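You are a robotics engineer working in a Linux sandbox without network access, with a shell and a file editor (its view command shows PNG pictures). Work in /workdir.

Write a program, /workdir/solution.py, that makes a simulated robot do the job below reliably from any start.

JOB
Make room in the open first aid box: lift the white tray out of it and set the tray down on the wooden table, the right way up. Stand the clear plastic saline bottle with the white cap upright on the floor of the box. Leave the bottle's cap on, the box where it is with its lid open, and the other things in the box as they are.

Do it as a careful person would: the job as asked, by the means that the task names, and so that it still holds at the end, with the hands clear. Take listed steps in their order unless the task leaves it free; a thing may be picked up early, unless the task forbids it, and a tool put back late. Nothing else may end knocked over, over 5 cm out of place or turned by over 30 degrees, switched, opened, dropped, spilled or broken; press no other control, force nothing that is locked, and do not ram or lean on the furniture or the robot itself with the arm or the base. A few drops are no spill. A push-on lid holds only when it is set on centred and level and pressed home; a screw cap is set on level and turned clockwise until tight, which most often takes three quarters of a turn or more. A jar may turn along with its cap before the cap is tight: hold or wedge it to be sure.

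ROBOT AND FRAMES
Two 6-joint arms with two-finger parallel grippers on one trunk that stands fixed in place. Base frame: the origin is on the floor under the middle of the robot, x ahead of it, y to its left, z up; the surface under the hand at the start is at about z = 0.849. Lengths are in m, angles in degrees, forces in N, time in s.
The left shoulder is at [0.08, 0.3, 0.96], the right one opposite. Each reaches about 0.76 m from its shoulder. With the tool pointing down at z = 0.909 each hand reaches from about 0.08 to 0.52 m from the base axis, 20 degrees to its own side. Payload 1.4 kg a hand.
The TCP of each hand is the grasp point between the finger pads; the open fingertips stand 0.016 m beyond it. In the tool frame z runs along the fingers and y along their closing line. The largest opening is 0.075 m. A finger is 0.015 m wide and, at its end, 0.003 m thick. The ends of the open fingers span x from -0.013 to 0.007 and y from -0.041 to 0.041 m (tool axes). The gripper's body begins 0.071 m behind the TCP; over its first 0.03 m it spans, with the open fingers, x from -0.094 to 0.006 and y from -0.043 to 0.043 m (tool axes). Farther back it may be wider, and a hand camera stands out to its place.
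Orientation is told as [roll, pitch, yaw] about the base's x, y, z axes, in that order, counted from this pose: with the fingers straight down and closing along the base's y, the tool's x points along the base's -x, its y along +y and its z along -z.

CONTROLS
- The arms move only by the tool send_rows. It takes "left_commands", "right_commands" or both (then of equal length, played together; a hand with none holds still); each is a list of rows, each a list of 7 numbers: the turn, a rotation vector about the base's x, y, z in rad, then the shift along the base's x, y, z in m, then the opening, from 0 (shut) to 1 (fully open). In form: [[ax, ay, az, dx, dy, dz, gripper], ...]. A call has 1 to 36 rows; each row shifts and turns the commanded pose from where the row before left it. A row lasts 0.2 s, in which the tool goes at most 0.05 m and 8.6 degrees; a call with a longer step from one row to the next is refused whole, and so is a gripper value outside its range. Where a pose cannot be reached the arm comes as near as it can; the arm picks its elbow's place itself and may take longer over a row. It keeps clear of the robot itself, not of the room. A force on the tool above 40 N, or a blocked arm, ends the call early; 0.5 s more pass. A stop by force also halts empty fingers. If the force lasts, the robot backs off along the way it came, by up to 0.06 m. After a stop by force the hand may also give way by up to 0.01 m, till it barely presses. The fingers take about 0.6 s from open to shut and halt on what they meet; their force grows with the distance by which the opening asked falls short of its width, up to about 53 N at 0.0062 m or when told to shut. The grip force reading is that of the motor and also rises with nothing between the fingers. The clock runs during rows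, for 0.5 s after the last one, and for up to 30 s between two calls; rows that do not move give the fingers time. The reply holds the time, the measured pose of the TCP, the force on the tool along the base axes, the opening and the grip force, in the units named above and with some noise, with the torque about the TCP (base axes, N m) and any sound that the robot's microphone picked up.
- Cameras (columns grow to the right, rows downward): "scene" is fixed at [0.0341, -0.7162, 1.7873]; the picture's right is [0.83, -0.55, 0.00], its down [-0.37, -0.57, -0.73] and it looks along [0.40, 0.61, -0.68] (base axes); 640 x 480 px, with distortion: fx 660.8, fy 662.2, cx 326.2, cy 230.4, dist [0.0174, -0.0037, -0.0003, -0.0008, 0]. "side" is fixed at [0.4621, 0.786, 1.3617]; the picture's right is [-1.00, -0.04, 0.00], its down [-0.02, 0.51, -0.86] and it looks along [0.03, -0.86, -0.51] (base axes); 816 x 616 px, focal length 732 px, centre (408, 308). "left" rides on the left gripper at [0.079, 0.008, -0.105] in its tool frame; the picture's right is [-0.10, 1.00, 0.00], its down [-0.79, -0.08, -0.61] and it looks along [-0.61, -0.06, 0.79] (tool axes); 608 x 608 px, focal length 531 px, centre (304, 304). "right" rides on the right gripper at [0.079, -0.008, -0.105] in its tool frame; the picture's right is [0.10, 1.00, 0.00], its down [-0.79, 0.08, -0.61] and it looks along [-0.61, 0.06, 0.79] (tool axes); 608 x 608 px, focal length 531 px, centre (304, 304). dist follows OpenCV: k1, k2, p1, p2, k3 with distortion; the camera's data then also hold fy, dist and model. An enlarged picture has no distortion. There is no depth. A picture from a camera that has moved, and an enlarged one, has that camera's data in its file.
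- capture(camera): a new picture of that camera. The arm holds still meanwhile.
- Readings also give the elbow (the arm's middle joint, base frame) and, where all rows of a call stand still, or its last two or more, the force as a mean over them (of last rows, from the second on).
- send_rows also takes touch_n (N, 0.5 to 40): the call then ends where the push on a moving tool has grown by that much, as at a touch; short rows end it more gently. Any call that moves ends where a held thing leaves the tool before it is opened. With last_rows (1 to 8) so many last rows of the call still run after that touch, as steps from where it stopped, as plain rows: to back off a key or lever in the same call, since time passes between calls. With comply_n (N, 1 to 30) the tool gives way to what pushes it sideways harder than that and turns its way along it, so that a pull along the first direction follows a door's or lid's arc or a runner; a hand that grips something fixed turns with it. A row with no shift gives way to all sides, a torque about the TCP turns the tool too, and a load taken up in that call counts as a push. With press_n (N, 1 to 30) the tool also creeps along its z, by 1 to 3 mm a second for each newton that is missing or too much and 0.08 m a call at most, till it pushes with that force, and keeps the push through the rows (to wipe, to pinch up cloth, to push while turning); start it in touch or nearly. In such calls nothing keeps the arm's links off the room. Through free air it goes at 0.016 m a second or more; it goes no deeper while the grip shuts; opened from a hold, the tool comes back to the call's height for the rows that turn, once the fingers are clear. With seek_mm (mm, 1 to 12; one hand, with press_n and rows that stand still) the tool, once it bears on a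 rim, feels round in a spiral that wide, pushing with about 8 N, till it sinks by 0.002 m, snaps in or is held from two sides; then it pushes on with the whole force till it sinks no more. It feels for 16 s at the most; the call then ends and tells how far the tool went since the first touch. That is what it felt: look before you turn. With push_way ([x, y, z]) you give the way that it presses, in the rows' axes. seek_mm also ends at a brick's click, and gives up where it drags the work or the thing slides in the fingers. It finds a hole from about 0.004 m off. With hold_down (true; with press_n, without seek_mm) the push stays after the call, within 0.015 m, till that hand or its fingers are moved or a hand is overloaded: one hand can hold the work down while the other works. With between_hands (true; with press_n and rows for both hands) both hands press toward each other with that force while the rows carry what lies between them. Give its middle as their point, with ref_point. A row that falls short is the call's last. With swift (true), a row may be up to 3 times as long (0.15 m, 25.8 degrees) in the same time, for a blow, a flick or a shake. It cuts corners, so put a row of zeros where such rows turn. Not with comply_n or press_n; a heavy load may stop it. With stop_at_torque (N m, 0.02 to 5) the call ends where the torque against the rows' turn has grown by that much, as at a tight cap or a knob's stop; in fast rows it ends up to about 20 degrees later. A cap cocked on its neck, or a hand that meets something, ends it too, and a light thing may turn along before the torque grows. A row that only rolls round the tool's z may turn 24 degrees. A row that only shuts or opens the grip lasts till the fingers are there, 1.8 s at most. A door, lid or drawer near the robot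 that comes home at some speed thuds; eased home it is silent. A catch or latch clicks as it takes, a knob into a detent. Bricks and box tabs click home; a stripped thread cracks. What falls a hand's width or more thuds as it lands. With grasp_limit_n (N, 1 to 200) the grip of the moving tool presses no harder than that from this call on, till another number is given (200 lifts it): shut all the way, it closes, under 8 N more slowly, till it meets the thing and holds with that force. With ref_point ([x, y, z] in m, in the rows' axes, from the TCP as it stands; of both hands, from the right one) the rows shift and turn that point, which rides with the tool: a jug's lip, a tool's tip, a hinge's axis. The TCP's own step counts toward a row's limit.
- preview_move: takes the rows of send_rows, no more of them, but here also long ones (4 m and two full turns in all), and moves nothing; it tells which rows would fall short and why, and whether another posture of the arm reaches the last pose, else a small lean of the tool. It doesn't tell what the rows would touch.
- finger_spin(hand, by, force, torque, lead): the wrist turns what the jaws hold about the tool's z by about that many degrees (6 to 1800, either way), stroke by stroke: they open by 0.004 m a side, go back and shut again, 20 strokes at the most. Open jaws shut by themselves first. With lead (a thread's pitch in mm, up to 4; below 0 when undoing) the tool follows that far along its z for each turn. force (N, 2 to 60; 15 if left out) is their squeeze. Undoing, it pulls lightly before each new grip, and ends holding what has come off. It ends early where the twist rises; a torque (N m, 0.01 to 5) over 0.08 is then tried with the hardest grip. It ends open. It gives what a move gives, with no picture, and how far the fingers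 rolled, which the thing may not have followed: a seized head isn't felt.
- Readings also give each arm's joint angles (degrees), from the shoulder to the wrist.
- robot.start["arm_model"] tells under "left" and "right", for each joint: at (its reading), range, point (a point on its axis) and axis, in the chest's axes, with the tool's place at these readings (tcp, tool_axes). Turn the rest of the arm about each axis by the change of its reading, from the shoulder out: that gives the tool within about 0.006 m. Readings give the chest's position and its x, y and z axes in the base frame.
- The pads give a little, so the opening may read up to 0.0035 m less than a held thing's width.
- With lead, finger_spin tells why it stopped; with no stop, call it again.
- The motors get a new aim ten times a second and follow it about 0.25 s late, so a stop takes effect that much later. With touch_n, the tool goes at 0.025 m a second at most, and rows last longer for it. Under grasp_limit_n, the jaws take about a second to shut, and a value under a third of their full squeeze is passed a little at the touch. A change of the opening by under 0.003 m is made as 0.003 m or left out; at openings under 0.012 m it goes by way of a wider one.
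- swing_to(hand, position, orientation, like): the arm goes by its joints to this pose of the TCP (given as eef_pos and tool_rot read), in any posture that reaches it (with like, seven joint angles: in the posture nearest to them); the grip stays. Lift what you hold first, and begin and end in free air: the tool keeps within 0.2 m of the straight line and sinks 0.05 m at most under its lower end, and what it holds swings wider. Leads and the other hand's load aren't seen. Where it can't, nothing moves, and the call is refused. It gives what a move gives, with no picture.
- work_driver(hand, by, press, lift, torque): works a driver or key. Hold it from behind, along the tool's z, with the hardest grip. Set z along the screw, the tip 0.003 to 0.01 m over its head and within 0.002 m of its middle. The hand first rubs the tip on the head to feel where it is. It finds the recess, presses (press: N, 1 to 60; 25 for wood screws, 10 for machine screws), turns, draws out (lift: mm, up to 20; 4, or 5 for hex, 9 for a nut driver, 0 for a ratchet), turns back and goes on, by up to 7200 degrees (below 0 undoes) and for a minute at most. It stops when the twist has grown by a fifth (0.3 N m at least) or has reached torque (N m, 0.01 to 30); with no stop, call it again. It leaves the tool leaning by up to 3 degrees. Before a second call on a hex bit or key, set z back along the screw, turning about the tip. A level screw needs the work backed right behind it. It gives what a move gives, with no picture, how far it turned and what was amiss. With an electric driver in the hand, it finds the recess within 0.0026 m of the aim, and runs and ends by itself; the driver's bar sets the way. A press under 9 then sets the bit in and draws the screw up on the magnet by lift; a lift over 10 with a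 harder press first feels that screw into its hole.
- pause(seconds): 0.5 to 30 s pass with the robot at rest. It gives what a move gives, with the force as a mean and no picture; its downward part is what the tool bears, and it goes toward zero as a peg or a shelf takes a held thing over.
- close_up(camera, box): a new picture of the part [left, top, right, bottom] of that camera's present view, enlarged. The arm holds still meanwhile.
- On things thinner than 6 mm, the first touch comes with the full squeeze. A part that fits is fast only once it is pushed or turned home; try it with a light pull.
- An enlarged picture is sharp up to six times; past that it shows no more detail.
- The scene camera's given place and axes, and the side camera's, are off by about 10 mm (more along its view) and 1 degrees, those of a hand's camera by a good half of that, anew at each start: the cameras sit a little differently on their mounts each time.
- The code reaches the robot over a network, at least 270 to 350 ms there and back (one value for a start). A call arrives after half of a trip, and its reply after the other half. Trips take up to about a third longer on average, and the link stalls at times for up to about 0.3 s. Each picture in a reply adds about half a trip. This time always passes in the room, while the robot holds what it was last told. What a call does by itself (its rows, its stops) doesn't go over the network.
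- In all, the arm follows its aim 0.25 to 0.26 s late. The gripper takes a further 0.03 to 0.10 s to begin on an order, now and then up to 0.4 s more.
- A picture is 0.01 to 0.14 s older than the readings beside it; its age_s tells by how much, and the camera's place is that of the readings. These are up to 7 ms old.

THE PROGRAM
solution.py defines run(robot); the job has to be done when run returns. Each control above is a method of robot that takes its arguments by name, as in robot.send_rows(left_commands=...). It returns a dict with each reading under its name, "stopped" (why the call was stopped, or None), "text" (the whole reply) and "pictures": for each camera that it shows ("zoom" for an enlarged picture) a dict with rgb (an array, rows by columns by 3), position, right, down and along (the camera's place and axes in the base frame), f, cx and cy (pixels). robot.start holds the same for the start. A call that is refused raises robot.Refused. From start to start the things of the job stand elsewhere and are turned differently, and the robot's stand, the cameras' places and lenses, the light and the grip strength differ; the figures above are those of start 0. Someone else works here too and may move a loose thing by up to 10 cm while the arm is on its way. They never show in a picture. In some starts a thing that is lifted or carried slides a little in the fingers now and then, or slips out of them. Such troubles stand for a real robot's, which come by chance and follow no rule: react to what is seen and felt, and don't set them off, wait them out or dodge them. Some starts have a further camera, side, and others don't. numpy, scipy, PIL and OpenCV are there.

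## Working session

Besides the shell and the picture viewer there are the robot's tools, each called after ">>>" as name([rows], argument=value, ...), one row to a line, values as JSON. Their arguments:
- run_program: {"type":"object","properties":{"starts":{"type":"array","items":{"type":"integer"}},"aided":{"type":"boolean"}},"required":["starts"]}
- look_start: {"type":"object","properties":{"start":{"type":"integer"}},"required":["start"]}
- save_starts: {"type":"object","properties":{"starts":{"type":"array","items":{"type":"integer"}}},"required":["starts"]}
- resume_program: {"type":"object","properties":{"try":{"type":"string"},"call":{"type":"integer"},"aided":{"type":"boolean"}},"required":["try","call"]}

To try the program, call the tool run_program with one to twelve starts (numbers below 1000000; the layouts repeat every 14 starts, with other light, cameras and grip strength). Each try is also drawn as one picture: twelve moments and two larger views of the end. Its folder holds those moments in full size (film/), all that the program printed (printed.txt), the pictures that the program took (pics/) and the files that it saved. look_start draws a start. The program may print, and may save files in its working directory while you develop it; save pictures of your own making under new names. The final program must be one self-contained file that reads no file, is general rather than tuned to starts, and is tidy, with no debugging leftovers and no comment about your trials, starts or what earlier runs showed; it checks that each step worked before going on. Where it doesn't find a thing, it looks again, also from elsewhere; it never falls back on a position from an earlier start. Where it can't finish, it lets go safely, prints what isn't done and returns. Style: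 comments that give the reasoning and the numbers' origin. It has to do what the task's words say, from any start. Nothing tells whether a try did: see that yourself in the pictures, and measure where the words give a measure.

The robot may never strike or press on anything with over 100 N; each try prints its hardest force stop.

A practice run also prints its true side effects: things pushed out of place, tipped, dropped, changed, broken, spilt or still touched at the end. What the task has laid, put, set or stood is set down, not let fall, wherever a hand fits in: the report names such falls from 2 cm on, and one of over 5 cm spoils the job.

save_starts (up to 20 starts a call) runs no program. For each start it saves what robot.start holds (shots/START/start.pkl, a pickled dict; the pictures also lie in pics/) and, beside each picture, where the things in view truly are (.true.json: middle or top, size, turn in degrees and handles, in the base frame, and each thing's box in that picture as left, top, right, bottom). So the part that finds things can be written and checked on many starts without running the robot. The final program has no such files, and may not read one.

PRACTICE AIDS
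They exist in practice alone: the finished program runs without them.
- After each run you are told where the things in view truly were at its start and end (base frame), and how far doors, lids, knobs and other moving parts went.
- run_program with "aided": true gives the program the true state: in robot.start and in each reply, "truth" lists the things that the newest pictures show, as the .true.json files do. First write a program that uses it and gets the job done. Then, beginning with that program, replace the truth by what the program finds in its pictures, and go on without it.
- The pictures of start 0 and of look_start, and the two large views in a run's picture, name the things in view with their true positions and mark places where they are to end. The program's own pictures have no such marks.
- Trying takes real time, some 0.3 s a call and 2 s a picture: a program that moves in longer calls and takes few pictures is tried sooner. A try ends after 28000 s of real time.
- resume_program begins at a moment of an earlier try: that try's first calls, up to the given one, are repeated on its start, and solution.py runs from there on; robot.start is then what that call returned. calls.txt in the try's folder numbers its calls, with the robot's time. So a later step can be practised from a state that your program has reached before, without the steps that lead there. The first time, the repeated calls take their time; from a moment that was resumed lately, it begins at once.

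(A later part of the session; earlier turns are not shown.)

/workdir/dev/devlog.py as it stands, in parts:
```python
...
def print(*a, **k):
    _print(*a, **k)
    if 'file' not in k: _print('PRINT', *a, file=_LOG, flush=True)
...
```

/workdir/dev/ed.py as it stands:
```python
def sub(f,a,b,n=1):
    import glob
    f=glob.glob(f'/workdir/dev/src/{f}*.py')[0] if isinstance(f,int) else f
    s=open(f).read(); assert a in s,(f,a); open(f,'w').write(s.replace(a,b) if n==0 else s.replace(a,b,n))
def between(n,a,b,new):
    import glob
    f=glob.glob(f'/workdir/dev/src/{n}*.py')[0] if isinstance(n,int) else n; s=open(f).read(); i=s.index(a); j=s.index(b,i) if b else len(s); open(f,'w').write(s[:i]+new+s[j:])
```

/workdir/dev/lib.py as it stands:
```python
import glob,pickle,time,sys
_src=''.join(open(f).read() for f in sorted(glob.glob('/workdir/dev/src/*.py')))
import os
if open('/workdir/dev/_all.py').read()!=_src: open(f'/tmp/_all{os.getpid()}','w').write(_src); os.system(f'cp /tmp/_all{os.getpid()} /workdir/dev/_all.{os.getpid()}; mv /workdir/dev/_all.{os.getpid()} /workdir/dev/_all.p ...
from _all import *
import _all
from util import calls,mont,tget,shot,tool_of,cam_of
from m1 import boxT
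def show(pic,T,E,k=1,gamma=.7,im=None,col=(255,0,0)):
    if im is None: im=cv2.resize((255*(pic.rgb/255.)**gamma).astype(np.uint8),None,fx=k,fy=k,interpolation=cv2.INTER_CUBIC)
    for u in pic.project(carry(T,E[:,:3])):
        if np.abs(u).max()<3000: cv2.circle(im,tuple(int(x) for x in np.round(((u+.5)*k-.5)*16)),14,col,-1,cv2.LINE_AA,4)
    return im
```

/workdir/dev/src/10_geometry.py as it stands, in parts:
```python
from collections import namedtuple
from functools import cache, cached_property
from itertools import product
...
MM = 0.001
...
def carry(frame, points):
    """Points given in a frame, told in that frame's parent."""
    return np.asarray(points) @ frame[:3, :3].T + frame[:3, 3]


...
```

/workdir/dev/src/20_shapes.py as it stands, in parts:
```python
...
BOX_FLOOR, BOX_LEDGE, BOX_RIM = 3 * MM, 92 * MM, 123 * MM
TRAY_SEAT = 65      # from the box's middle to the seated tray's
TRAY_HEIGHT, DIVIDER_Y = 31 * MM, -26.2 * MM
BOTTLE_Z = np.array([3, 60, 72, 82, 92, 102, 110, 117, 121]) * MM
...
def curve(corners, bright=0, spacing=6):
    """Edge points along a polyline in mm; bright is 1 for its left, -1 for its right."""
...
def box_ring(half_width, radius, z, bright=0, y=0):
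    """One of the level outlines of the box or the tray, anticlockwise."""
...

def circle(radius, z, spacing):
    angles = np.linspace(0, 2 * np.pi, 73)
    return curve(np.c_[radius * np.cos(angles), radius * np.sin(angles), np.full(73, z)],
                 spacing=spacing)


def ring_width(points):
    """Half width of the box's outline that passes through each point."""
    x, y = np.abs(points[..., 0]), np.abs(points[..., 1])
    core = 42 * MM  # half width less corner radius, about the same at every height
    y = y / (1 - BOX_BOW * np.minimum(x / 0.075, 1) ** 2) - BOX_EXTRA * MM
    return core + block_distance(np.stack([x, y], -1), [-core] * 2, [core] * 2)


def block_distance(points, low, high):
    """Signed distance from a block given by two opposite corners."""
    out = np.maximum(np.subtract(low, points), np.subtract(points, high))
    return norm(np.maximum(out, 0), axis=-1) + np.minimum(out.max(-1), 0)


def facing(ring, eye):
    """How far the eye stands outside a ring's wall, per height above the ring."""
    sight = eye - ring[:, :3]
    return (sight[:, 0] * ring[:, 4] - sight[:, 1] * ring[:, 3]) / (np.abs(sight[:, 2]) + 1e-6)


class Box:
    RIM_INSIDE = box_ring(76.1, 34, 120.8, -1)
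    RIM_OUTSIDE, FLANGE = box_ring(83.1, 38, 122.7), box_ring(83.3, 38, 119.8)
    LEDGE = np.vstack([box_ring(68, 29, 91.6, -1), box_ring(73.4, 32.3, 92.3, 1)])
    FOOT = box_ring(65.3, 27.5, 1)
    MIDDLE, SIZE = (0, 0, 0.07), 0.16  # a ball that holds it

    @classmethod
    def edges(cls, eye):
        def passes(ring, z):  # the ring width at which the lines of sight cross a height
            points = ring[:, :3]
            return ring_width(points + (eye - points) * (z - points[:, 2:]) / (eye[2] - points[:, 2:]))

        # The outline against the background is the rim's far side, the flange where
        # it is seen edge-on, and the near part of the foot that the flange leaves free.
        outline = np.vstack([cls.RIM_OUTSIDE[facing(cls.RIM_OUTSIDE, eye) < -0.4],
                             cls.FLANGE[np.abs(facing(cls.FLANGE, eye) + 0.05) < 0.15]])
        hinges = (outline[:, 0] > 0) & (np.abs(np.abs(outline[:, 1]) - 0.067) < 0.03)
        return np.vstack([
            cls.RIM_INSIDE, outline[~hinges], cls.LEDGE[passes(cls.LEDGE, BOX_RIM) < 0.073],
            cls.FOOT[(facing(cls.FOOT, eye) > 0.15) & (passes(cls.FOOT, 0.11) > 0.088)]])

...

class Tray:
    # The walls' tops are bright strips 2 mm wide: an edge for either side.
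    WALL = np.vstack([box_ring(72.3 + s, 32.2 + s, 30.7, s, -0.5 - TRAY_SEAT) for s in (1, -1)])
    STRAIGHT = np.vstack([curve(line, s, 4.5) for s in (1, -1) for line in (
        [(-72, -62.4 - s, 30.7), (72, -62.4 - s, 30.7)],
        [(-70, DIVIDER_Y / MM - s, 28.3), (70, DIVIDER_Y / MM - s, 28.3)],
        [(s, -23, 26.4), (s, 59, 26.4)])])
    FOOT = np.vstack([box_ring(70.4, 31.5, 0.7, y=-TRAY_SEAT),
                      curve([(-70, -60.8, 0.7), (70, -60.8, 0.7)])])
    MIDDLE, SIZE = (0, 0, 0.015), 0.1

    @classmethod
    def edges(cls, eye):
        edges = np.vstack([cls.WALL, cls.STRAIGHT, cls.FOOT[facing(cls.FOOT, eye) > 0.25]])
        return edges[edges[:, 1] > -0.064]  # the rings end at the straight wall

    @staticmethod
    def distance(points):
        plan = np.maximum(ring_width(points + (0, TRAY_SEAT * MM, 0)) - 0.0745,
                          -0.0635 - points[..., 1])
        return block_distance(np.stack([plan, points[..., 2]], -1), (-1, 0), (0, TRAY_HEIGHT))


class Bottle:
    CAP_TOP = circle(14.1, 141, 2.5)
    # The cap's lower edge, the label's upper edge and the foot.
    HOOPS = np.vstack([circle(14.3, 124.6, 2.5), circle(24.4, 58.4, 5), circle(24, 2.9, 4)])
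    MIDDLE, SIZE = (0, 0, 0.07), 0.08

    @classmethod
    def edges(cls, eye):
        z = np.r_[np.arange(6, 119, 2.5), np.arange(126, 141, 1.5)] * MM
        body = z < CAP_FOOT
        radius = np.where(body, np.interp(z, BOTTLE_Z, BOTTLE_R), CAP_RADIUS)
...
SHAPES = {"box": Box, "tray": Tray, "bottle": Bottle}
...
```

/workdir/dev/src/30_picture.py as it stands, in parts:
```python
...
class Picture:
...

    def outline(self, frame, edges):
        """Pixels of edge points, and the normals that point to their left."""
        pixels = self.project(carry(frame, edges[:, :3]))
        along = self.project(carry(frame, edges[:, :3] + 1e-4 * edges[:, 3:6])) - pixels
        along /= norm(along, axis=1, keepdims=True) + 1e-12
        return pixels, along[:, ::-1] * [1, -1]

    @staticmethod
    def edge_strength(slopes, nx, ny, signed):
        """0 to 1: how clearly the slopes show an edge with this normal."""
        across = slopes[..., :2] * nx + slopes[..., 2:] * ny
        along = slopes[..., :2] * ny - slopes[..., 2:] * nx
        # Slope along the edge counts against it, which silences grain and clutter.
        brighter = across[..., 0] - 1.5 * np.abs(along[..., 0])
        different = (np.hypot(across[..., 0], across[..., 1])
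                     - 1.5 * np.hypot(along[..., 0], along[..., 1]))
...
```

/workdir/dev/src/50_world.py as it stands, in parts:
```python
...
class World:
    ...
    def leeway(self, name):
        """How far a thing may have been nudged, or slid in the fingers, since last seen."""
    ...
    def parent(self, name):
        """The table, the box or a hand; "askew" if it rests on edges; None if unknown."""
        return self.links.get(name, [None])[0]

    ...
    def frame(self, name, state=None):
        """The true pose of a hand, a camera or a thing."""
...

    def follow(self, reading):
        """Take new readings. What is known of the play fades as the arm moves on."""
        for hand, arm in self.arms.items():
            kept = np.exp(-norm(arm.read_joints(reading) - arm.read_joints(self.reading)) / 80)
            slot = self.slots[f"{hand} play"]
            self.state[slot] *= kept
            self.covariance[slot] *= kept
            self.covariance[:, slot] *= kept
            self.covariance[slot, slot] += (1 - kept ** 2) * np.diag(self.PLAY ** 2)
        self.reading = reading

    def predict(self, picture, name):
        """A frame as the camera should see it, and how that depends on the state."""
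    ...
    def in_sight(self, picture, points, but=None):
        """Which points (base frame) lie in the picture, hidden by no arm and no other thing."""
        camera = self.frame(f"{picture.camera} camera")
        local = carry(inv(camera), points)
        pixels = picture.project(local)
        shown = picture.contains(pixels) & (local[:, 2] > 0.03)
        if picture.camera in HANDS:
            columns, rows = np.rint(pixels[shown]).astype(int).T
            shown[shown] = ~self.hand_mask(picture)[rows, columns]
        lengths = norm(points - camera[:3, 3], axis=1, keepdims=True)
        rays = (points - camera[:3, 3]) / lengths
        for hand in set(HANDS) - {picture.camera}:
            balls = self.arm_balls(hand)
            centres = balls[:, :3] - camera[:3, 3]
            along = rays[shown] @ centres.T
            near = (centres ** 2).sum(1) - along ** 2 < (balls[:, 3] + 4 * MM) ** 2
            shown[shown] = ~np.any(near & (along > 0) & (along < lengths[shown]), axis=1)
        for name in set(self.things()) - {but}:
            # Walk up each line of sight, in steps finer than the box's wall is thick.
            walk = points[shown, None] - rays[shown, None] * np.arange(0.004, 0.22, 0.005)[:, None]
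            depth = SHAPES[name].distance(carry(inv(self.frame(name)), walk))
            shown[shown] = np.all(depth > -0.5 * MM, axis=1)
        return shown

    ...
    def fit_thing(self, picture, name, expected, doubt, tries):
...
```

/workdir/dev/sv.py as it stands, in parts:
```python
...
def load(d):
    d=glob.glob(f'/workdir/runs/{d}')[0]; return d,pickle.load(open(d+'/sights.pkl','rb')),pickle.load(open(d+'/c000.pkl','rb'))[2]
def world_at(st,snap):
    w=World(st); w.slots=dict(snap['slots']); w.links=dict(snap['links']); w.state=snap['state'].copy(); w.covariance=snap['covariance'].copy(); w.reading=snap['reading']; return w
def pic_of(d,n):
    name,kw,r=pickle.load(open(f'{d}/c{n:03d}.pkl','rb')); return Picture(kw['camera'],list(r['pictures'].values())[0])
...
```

View /workdir/tmp/a.png

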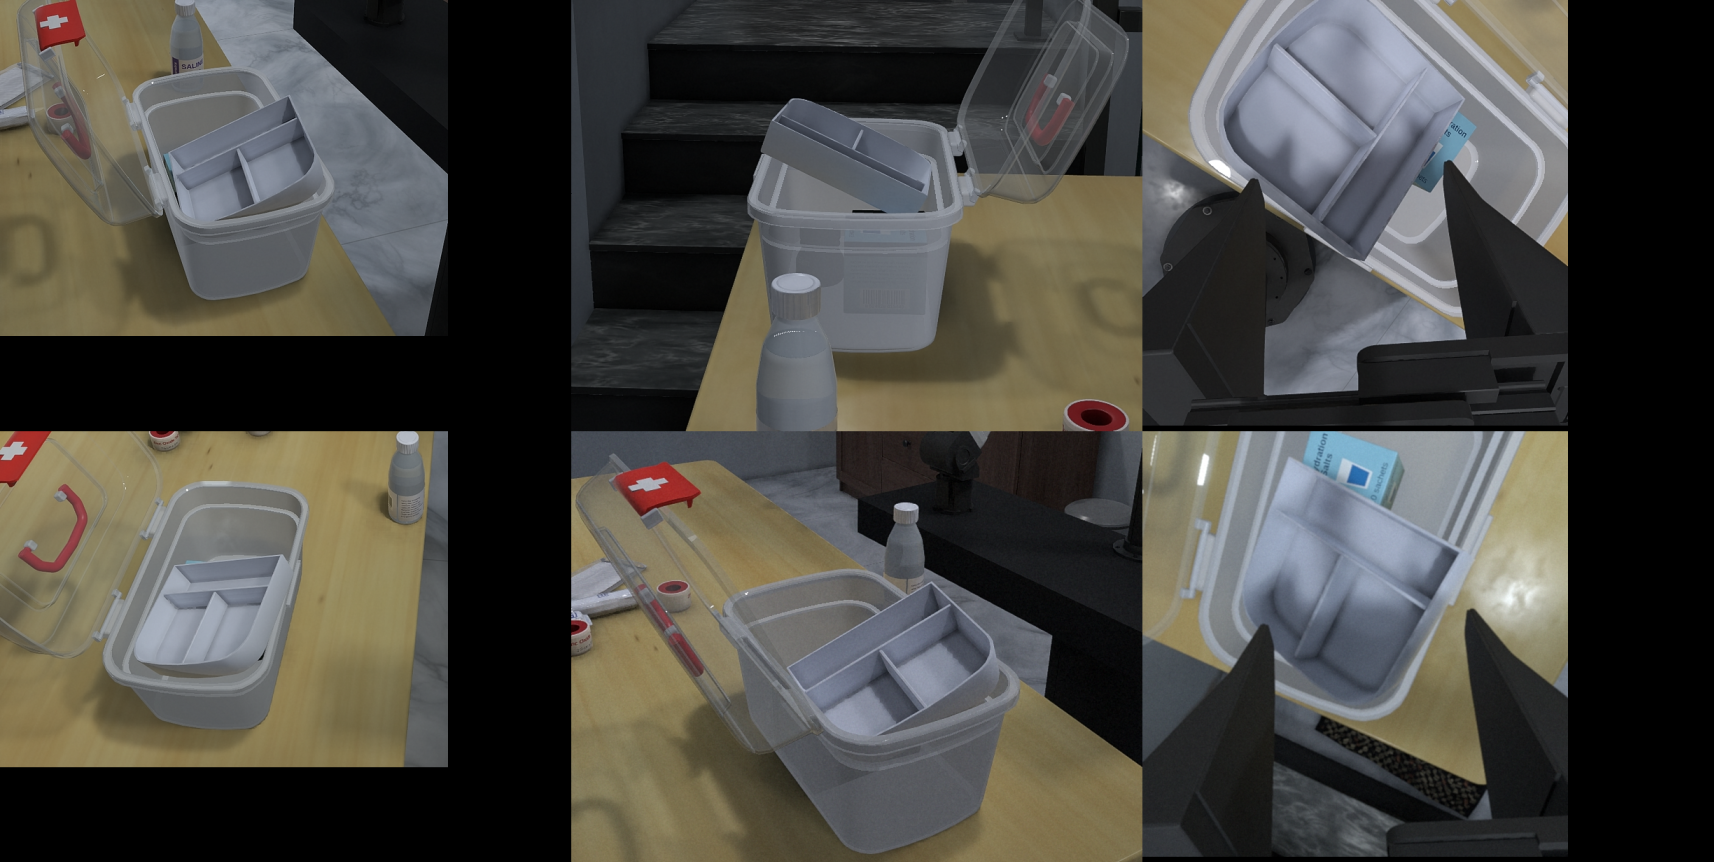

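```bash
cd /workdir/dev; rm -rf src_v2; cp -r src src_v2; grep -n "gf=" ../runs/008_start7/log.txt | sed -n '/\[8[3-9]\]/p' | cut -c1-200; cat > /tmp/e.py <<'EOF'
import sys; sys.path.insert(0,'/workdir/dev')
from ed import *
sub(10,'from functools','from contextlib import suppress\nfrom copy import copy\nfrom functools')
between(20,'class Tray:','class Bottle:','''class Tray:
    # The walls' tops are bright strips 2 mm wide: an edge for either side.
    OUTER, INNER = (tray_ring(72.3 + s, 32.2 + s, 62.4 + s, 30.7, s) for s in (1, -1))
    DIVIDERS = np.vstack([curve(line, s, 4.5) for s in (1, -1) for line in (
        [(-70, DIVIDER_Y / MM - s, 28.3), (70, DIVIDER_Y / MM - s, 28.3)],
        [(s, -23, 26.4), (s, 59, 26.4)])])
    FOOT = tray_ring(70.6, 31.5, 60.8, 0.7)
    CORNERS = np.vstack([curve([(70.6 * s, -60.8, 1), (73.3 * s, -63.4, 30)], spacing=4)
                         for s in (1, -1)])
    MIDDLE, SIZE = (0, 0, 0.015), 0.1

    @classmethod
    def edges(cls, eye):
        corners = cls.CORNERS[(eye[0] / cls.CORNERS[:, 0] > 1) | (eye[1] < WALL_Y)]
        if eye[2] < TRAY_HEIGHT + 3 * MM:  # from this low, the near walls hide the rest
            near = np.vstack([cls.OUTER, cls.FOOT]) * (1, 1, 1, 1, 1, 1, 0)
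            return np.vstack([near[facing(near, eye) > 0], corners])
        dividers = cls.DIVIDERS[cls.plan_distance(crossings(cls.DIVIDERS, eye, TRAY_HEIGHT)) < 0]
        return np.vstack([cls.OUTER, cls.INNER, dividers, corners,
                          cls.FOOT[facing(cls.FOOT, eye) > 0.25]])

    @staticmethod
    def plan_distance(points):
        return np.maximum(ring_width(points + (0, TRAY_SEAT * MM, 0)) - 0.0745,
                          WALL_Y - MM - points[..., 1])

    @classmethod
    def distance(cls, points):
        section = np.stack([cls.plan_distance(points), points[..., 2]], -1)
        return block_distance(section, (-1, 0), (0, TRAY_HEIGHT))


''')
sub(20,'TRAY_HEIGHT, DIVIDER_Y = 31 * MM, -26.2 * MM','TRAY_HEIGHT = 31 * MM\nWALL_Y, DIVIDER_Y = -62.4 * MM, -26.2 * MM  # the tray\'s straight wall and its cross divider')
sub(20,'def circle(','''def tray_ring(half_width, radius, back, z, bright=0):
    """The tray fits the box's end, and is cut off by a straight wall."""
    ring = box_ring(half_width, radius, z, bright, -0.5 - TRAY_SEAT)
    return np.vstack([ring[ring[:, 1] > -back * MM],
                      curve([(-half_width, -back, z), (half_width, -back, z)], bright, 4.5)])


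def circle(''')
sub(20,'class Box:','''def crossings(edges, eye, z):
    """Where the lines of sight to edge points pass a height."""
    points = edges[:, :3]
    return points + (eye - points) * (z - points[:, 2:]) / (eye[2] - points[:, 2:])


class Box:''')
between(20,'        def passes(ring, z)','        # The outline against','')
between(20,'''        return np.vstack([
            cls.RIM_INSIDE''','    @staticmethod','''        ledge = ring_width(crossings(cls.LEDGE, eye, BOX_RIM)) < 0.073
        foot = (facing(cls.FOOT, eye) > 0.15) & (ring_width(crossings(cls.FOOT, eye, 0.11)) > 0.088)
        return np.vstack([cls.RIM_INSIDE, outline[~hinges], cls.LEDGE[ledge], cls.FOOT[foot]])

''')
between(50,'            # Walk up each line of sight','            depth = SHAPES','''            # Walk each line of sight past the thing, in steps finer than the box's wall is thick.
            size = SHAPES[name].SIZE
            nearest = rays[shown] @ (self.middle(name) - camera[:3, 3])
            walk = np.minimum(nearest[:, None] + np.arange(-size, size, 5 * MM),
                              lengths[shown] - 4 * MM)
            walk = camera[:3, 3] + rays[shown, None] * walk[..., None]
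''')
sub(50,'    def follow(self','''    def middle(self, name):
        return carry(self.frame(name), SHAPES[name].MIDDLE)

    def follow(self''')
EOF
python3 /tmp/e.py; cat > t7.py <<'EOF'
# re-fit logged tray sights with the present model
from sv import *
for r in sys.argv[1:]:
    d,S,st=load(r); o=[]
    for i,(n,cam,name,res,b,a,q) in enumerate(S):
        if name!='tray' or n is None or i>40: continue
        w=world_at(st,b); pic=pic_of(d,n); expected,slopes=w.predict(pic,name)
        f=w.fit_thing(pic,name,expected,2*slopes@w.covariance@slopes.T+w.SIGHT_NOISE+w.leeway(name),8)
        o.append(f"{i}{cam[:2]}@{w.parent(name)[0]} {100*(q or 0):.0f}>{100*(f[0] if f else 0):.0f}")
    print(r,', '.join(o))
EOF
export OMP_NUM_THREADS=1 OPENBLAS_NUM_THREADS=1; python3 t7.py 009_start{2,3,4,8,9,10}
```

```text
186:[83] send_rows straight right n=6 t=195.0 F=[-0.4, -1.6, 2.7] gap=0.075 gf=0.0 
188:[84] send_rows straight right n=3 t=196.4 F=[0.0, 0.5, 1.6] gap=0.075 gf=0.0 
193:[86] send_rows straight right n=3 t=198.9 F=[-0.4, 1.8, 2.9] gap=0.075 gf=0.1 
195:[87] send_rows fingers<pick<step<run right n=4 t=202.9 F=[0.2, 0.1, -0.3] gap=0.0274 gf=20.0 
196:[88] send_rows straight right n=14 t=206.5 F=[0.8, 0.7, -3.9] gap=0.0274 gf=20.3 
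198:[89] send_rows straight right n=5 t=208.4 F=[-0.3, -0.8, -3.8] gap=0.0283 gf=0.1 
009_start2 3sc@b 48>47, 4sc@b 53>52, 5si@b 56>56, 13le@b 35>34, 14le@b 28>28, 15le@b 33>34, 16le@l 56>56, 17sc@l 49>48, 18si@l 53>55, 27le@l 51>53, 28sc@l 47>48, 29si@l 52>50, 34le@l 51>53, 35sc@l 47>48, 36si@l 50>49
009_start3 3sc@b 51>50, 4sc@b 58>56, 5si@b 54>53, 11le@b 31>30, 12le@b 35>36, 13le@b 12>0, 14sc@b 41>40, 15si@b 42>42, 16le@l 30>74, 17sc@l 48>48, 18si@l 42>45, 23le@l 27>60, 24sc@l 49>55, 25le@l 29>62, 26sc@l 49>54, 27le@l 23>50, 28sc@l 49>52, 31sc@t 54>54, 32si@t 55>55
009_start4 3sc@b 45>45, 4sc@b 48>48, 5si@b 63>61, 12le@b 22>22, 13le@b 24>24, 14le@b 23>25, 16le@l 37>39, 17sc@l 39>40, 18si@l 53>50, 23le@l 17>0, 24le@l 21>0, 25sc@l 30>31, 26si@l 56>55, 27le@l 15>49, 28le@l 20>49, 29sc@l 44>41, 30si@l 58>55, 31le@l 17>46, 32le@l 19>46, 33si@l 57>54, 34le@l 19>51, 35le@l 20>51, 36si@l 59>57, 37le@l 19>45, 38le@l 19>45, 39si@l 61>60
009_start8 3sc@b 41>40, 4sc@b 45>44, 5si@b 57>55, 12le@b 23>22, 13le@b 28>29, 14le@b 41>40, 16le@l 25>5, 17sc@l 6>14, 18si@l 3>8, 22le@l 28>43, 23sc@l 2>14, 24si@l 2>2, 28le@l 27>40, 29sc@l 2>12, 30si@l 2>2, 34le@l 27>44, 35sc@l 1>12, 36si@l 0>2, 40le@l 27>43
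009_start9 3sc@b 39>39, 4sc@b 43>43, 5si@b 53>50, 11le@b 32>32, 12le@b 30>31, 13le@b 29>29, 15le@l 20>60, 16le@l 20>60, 17si@l 39>42, 22le@l 28>59, 23si@l 26>51, 24le@l 24>43, 25si@l 41>53, 26le@l 26>59, 27si@l 42>50, 30sc@t 46>46, 31si@t 60>58
009_start10 3sc@b 36>36, 4sc@b 42>42, 5si@b 47>48, 12le@b 27>27, 14le@b 22>21, 15le@b 22>21, 16si@b 30>30, 18le@l 46>44, 19si@l 36>39, 24le@l 46>44, 25si@l 36>37, 26le@l 44>43, 27si@l 41>42, 28le@l 43>43, 29si@l 39>40, 32si@t 50>49
```

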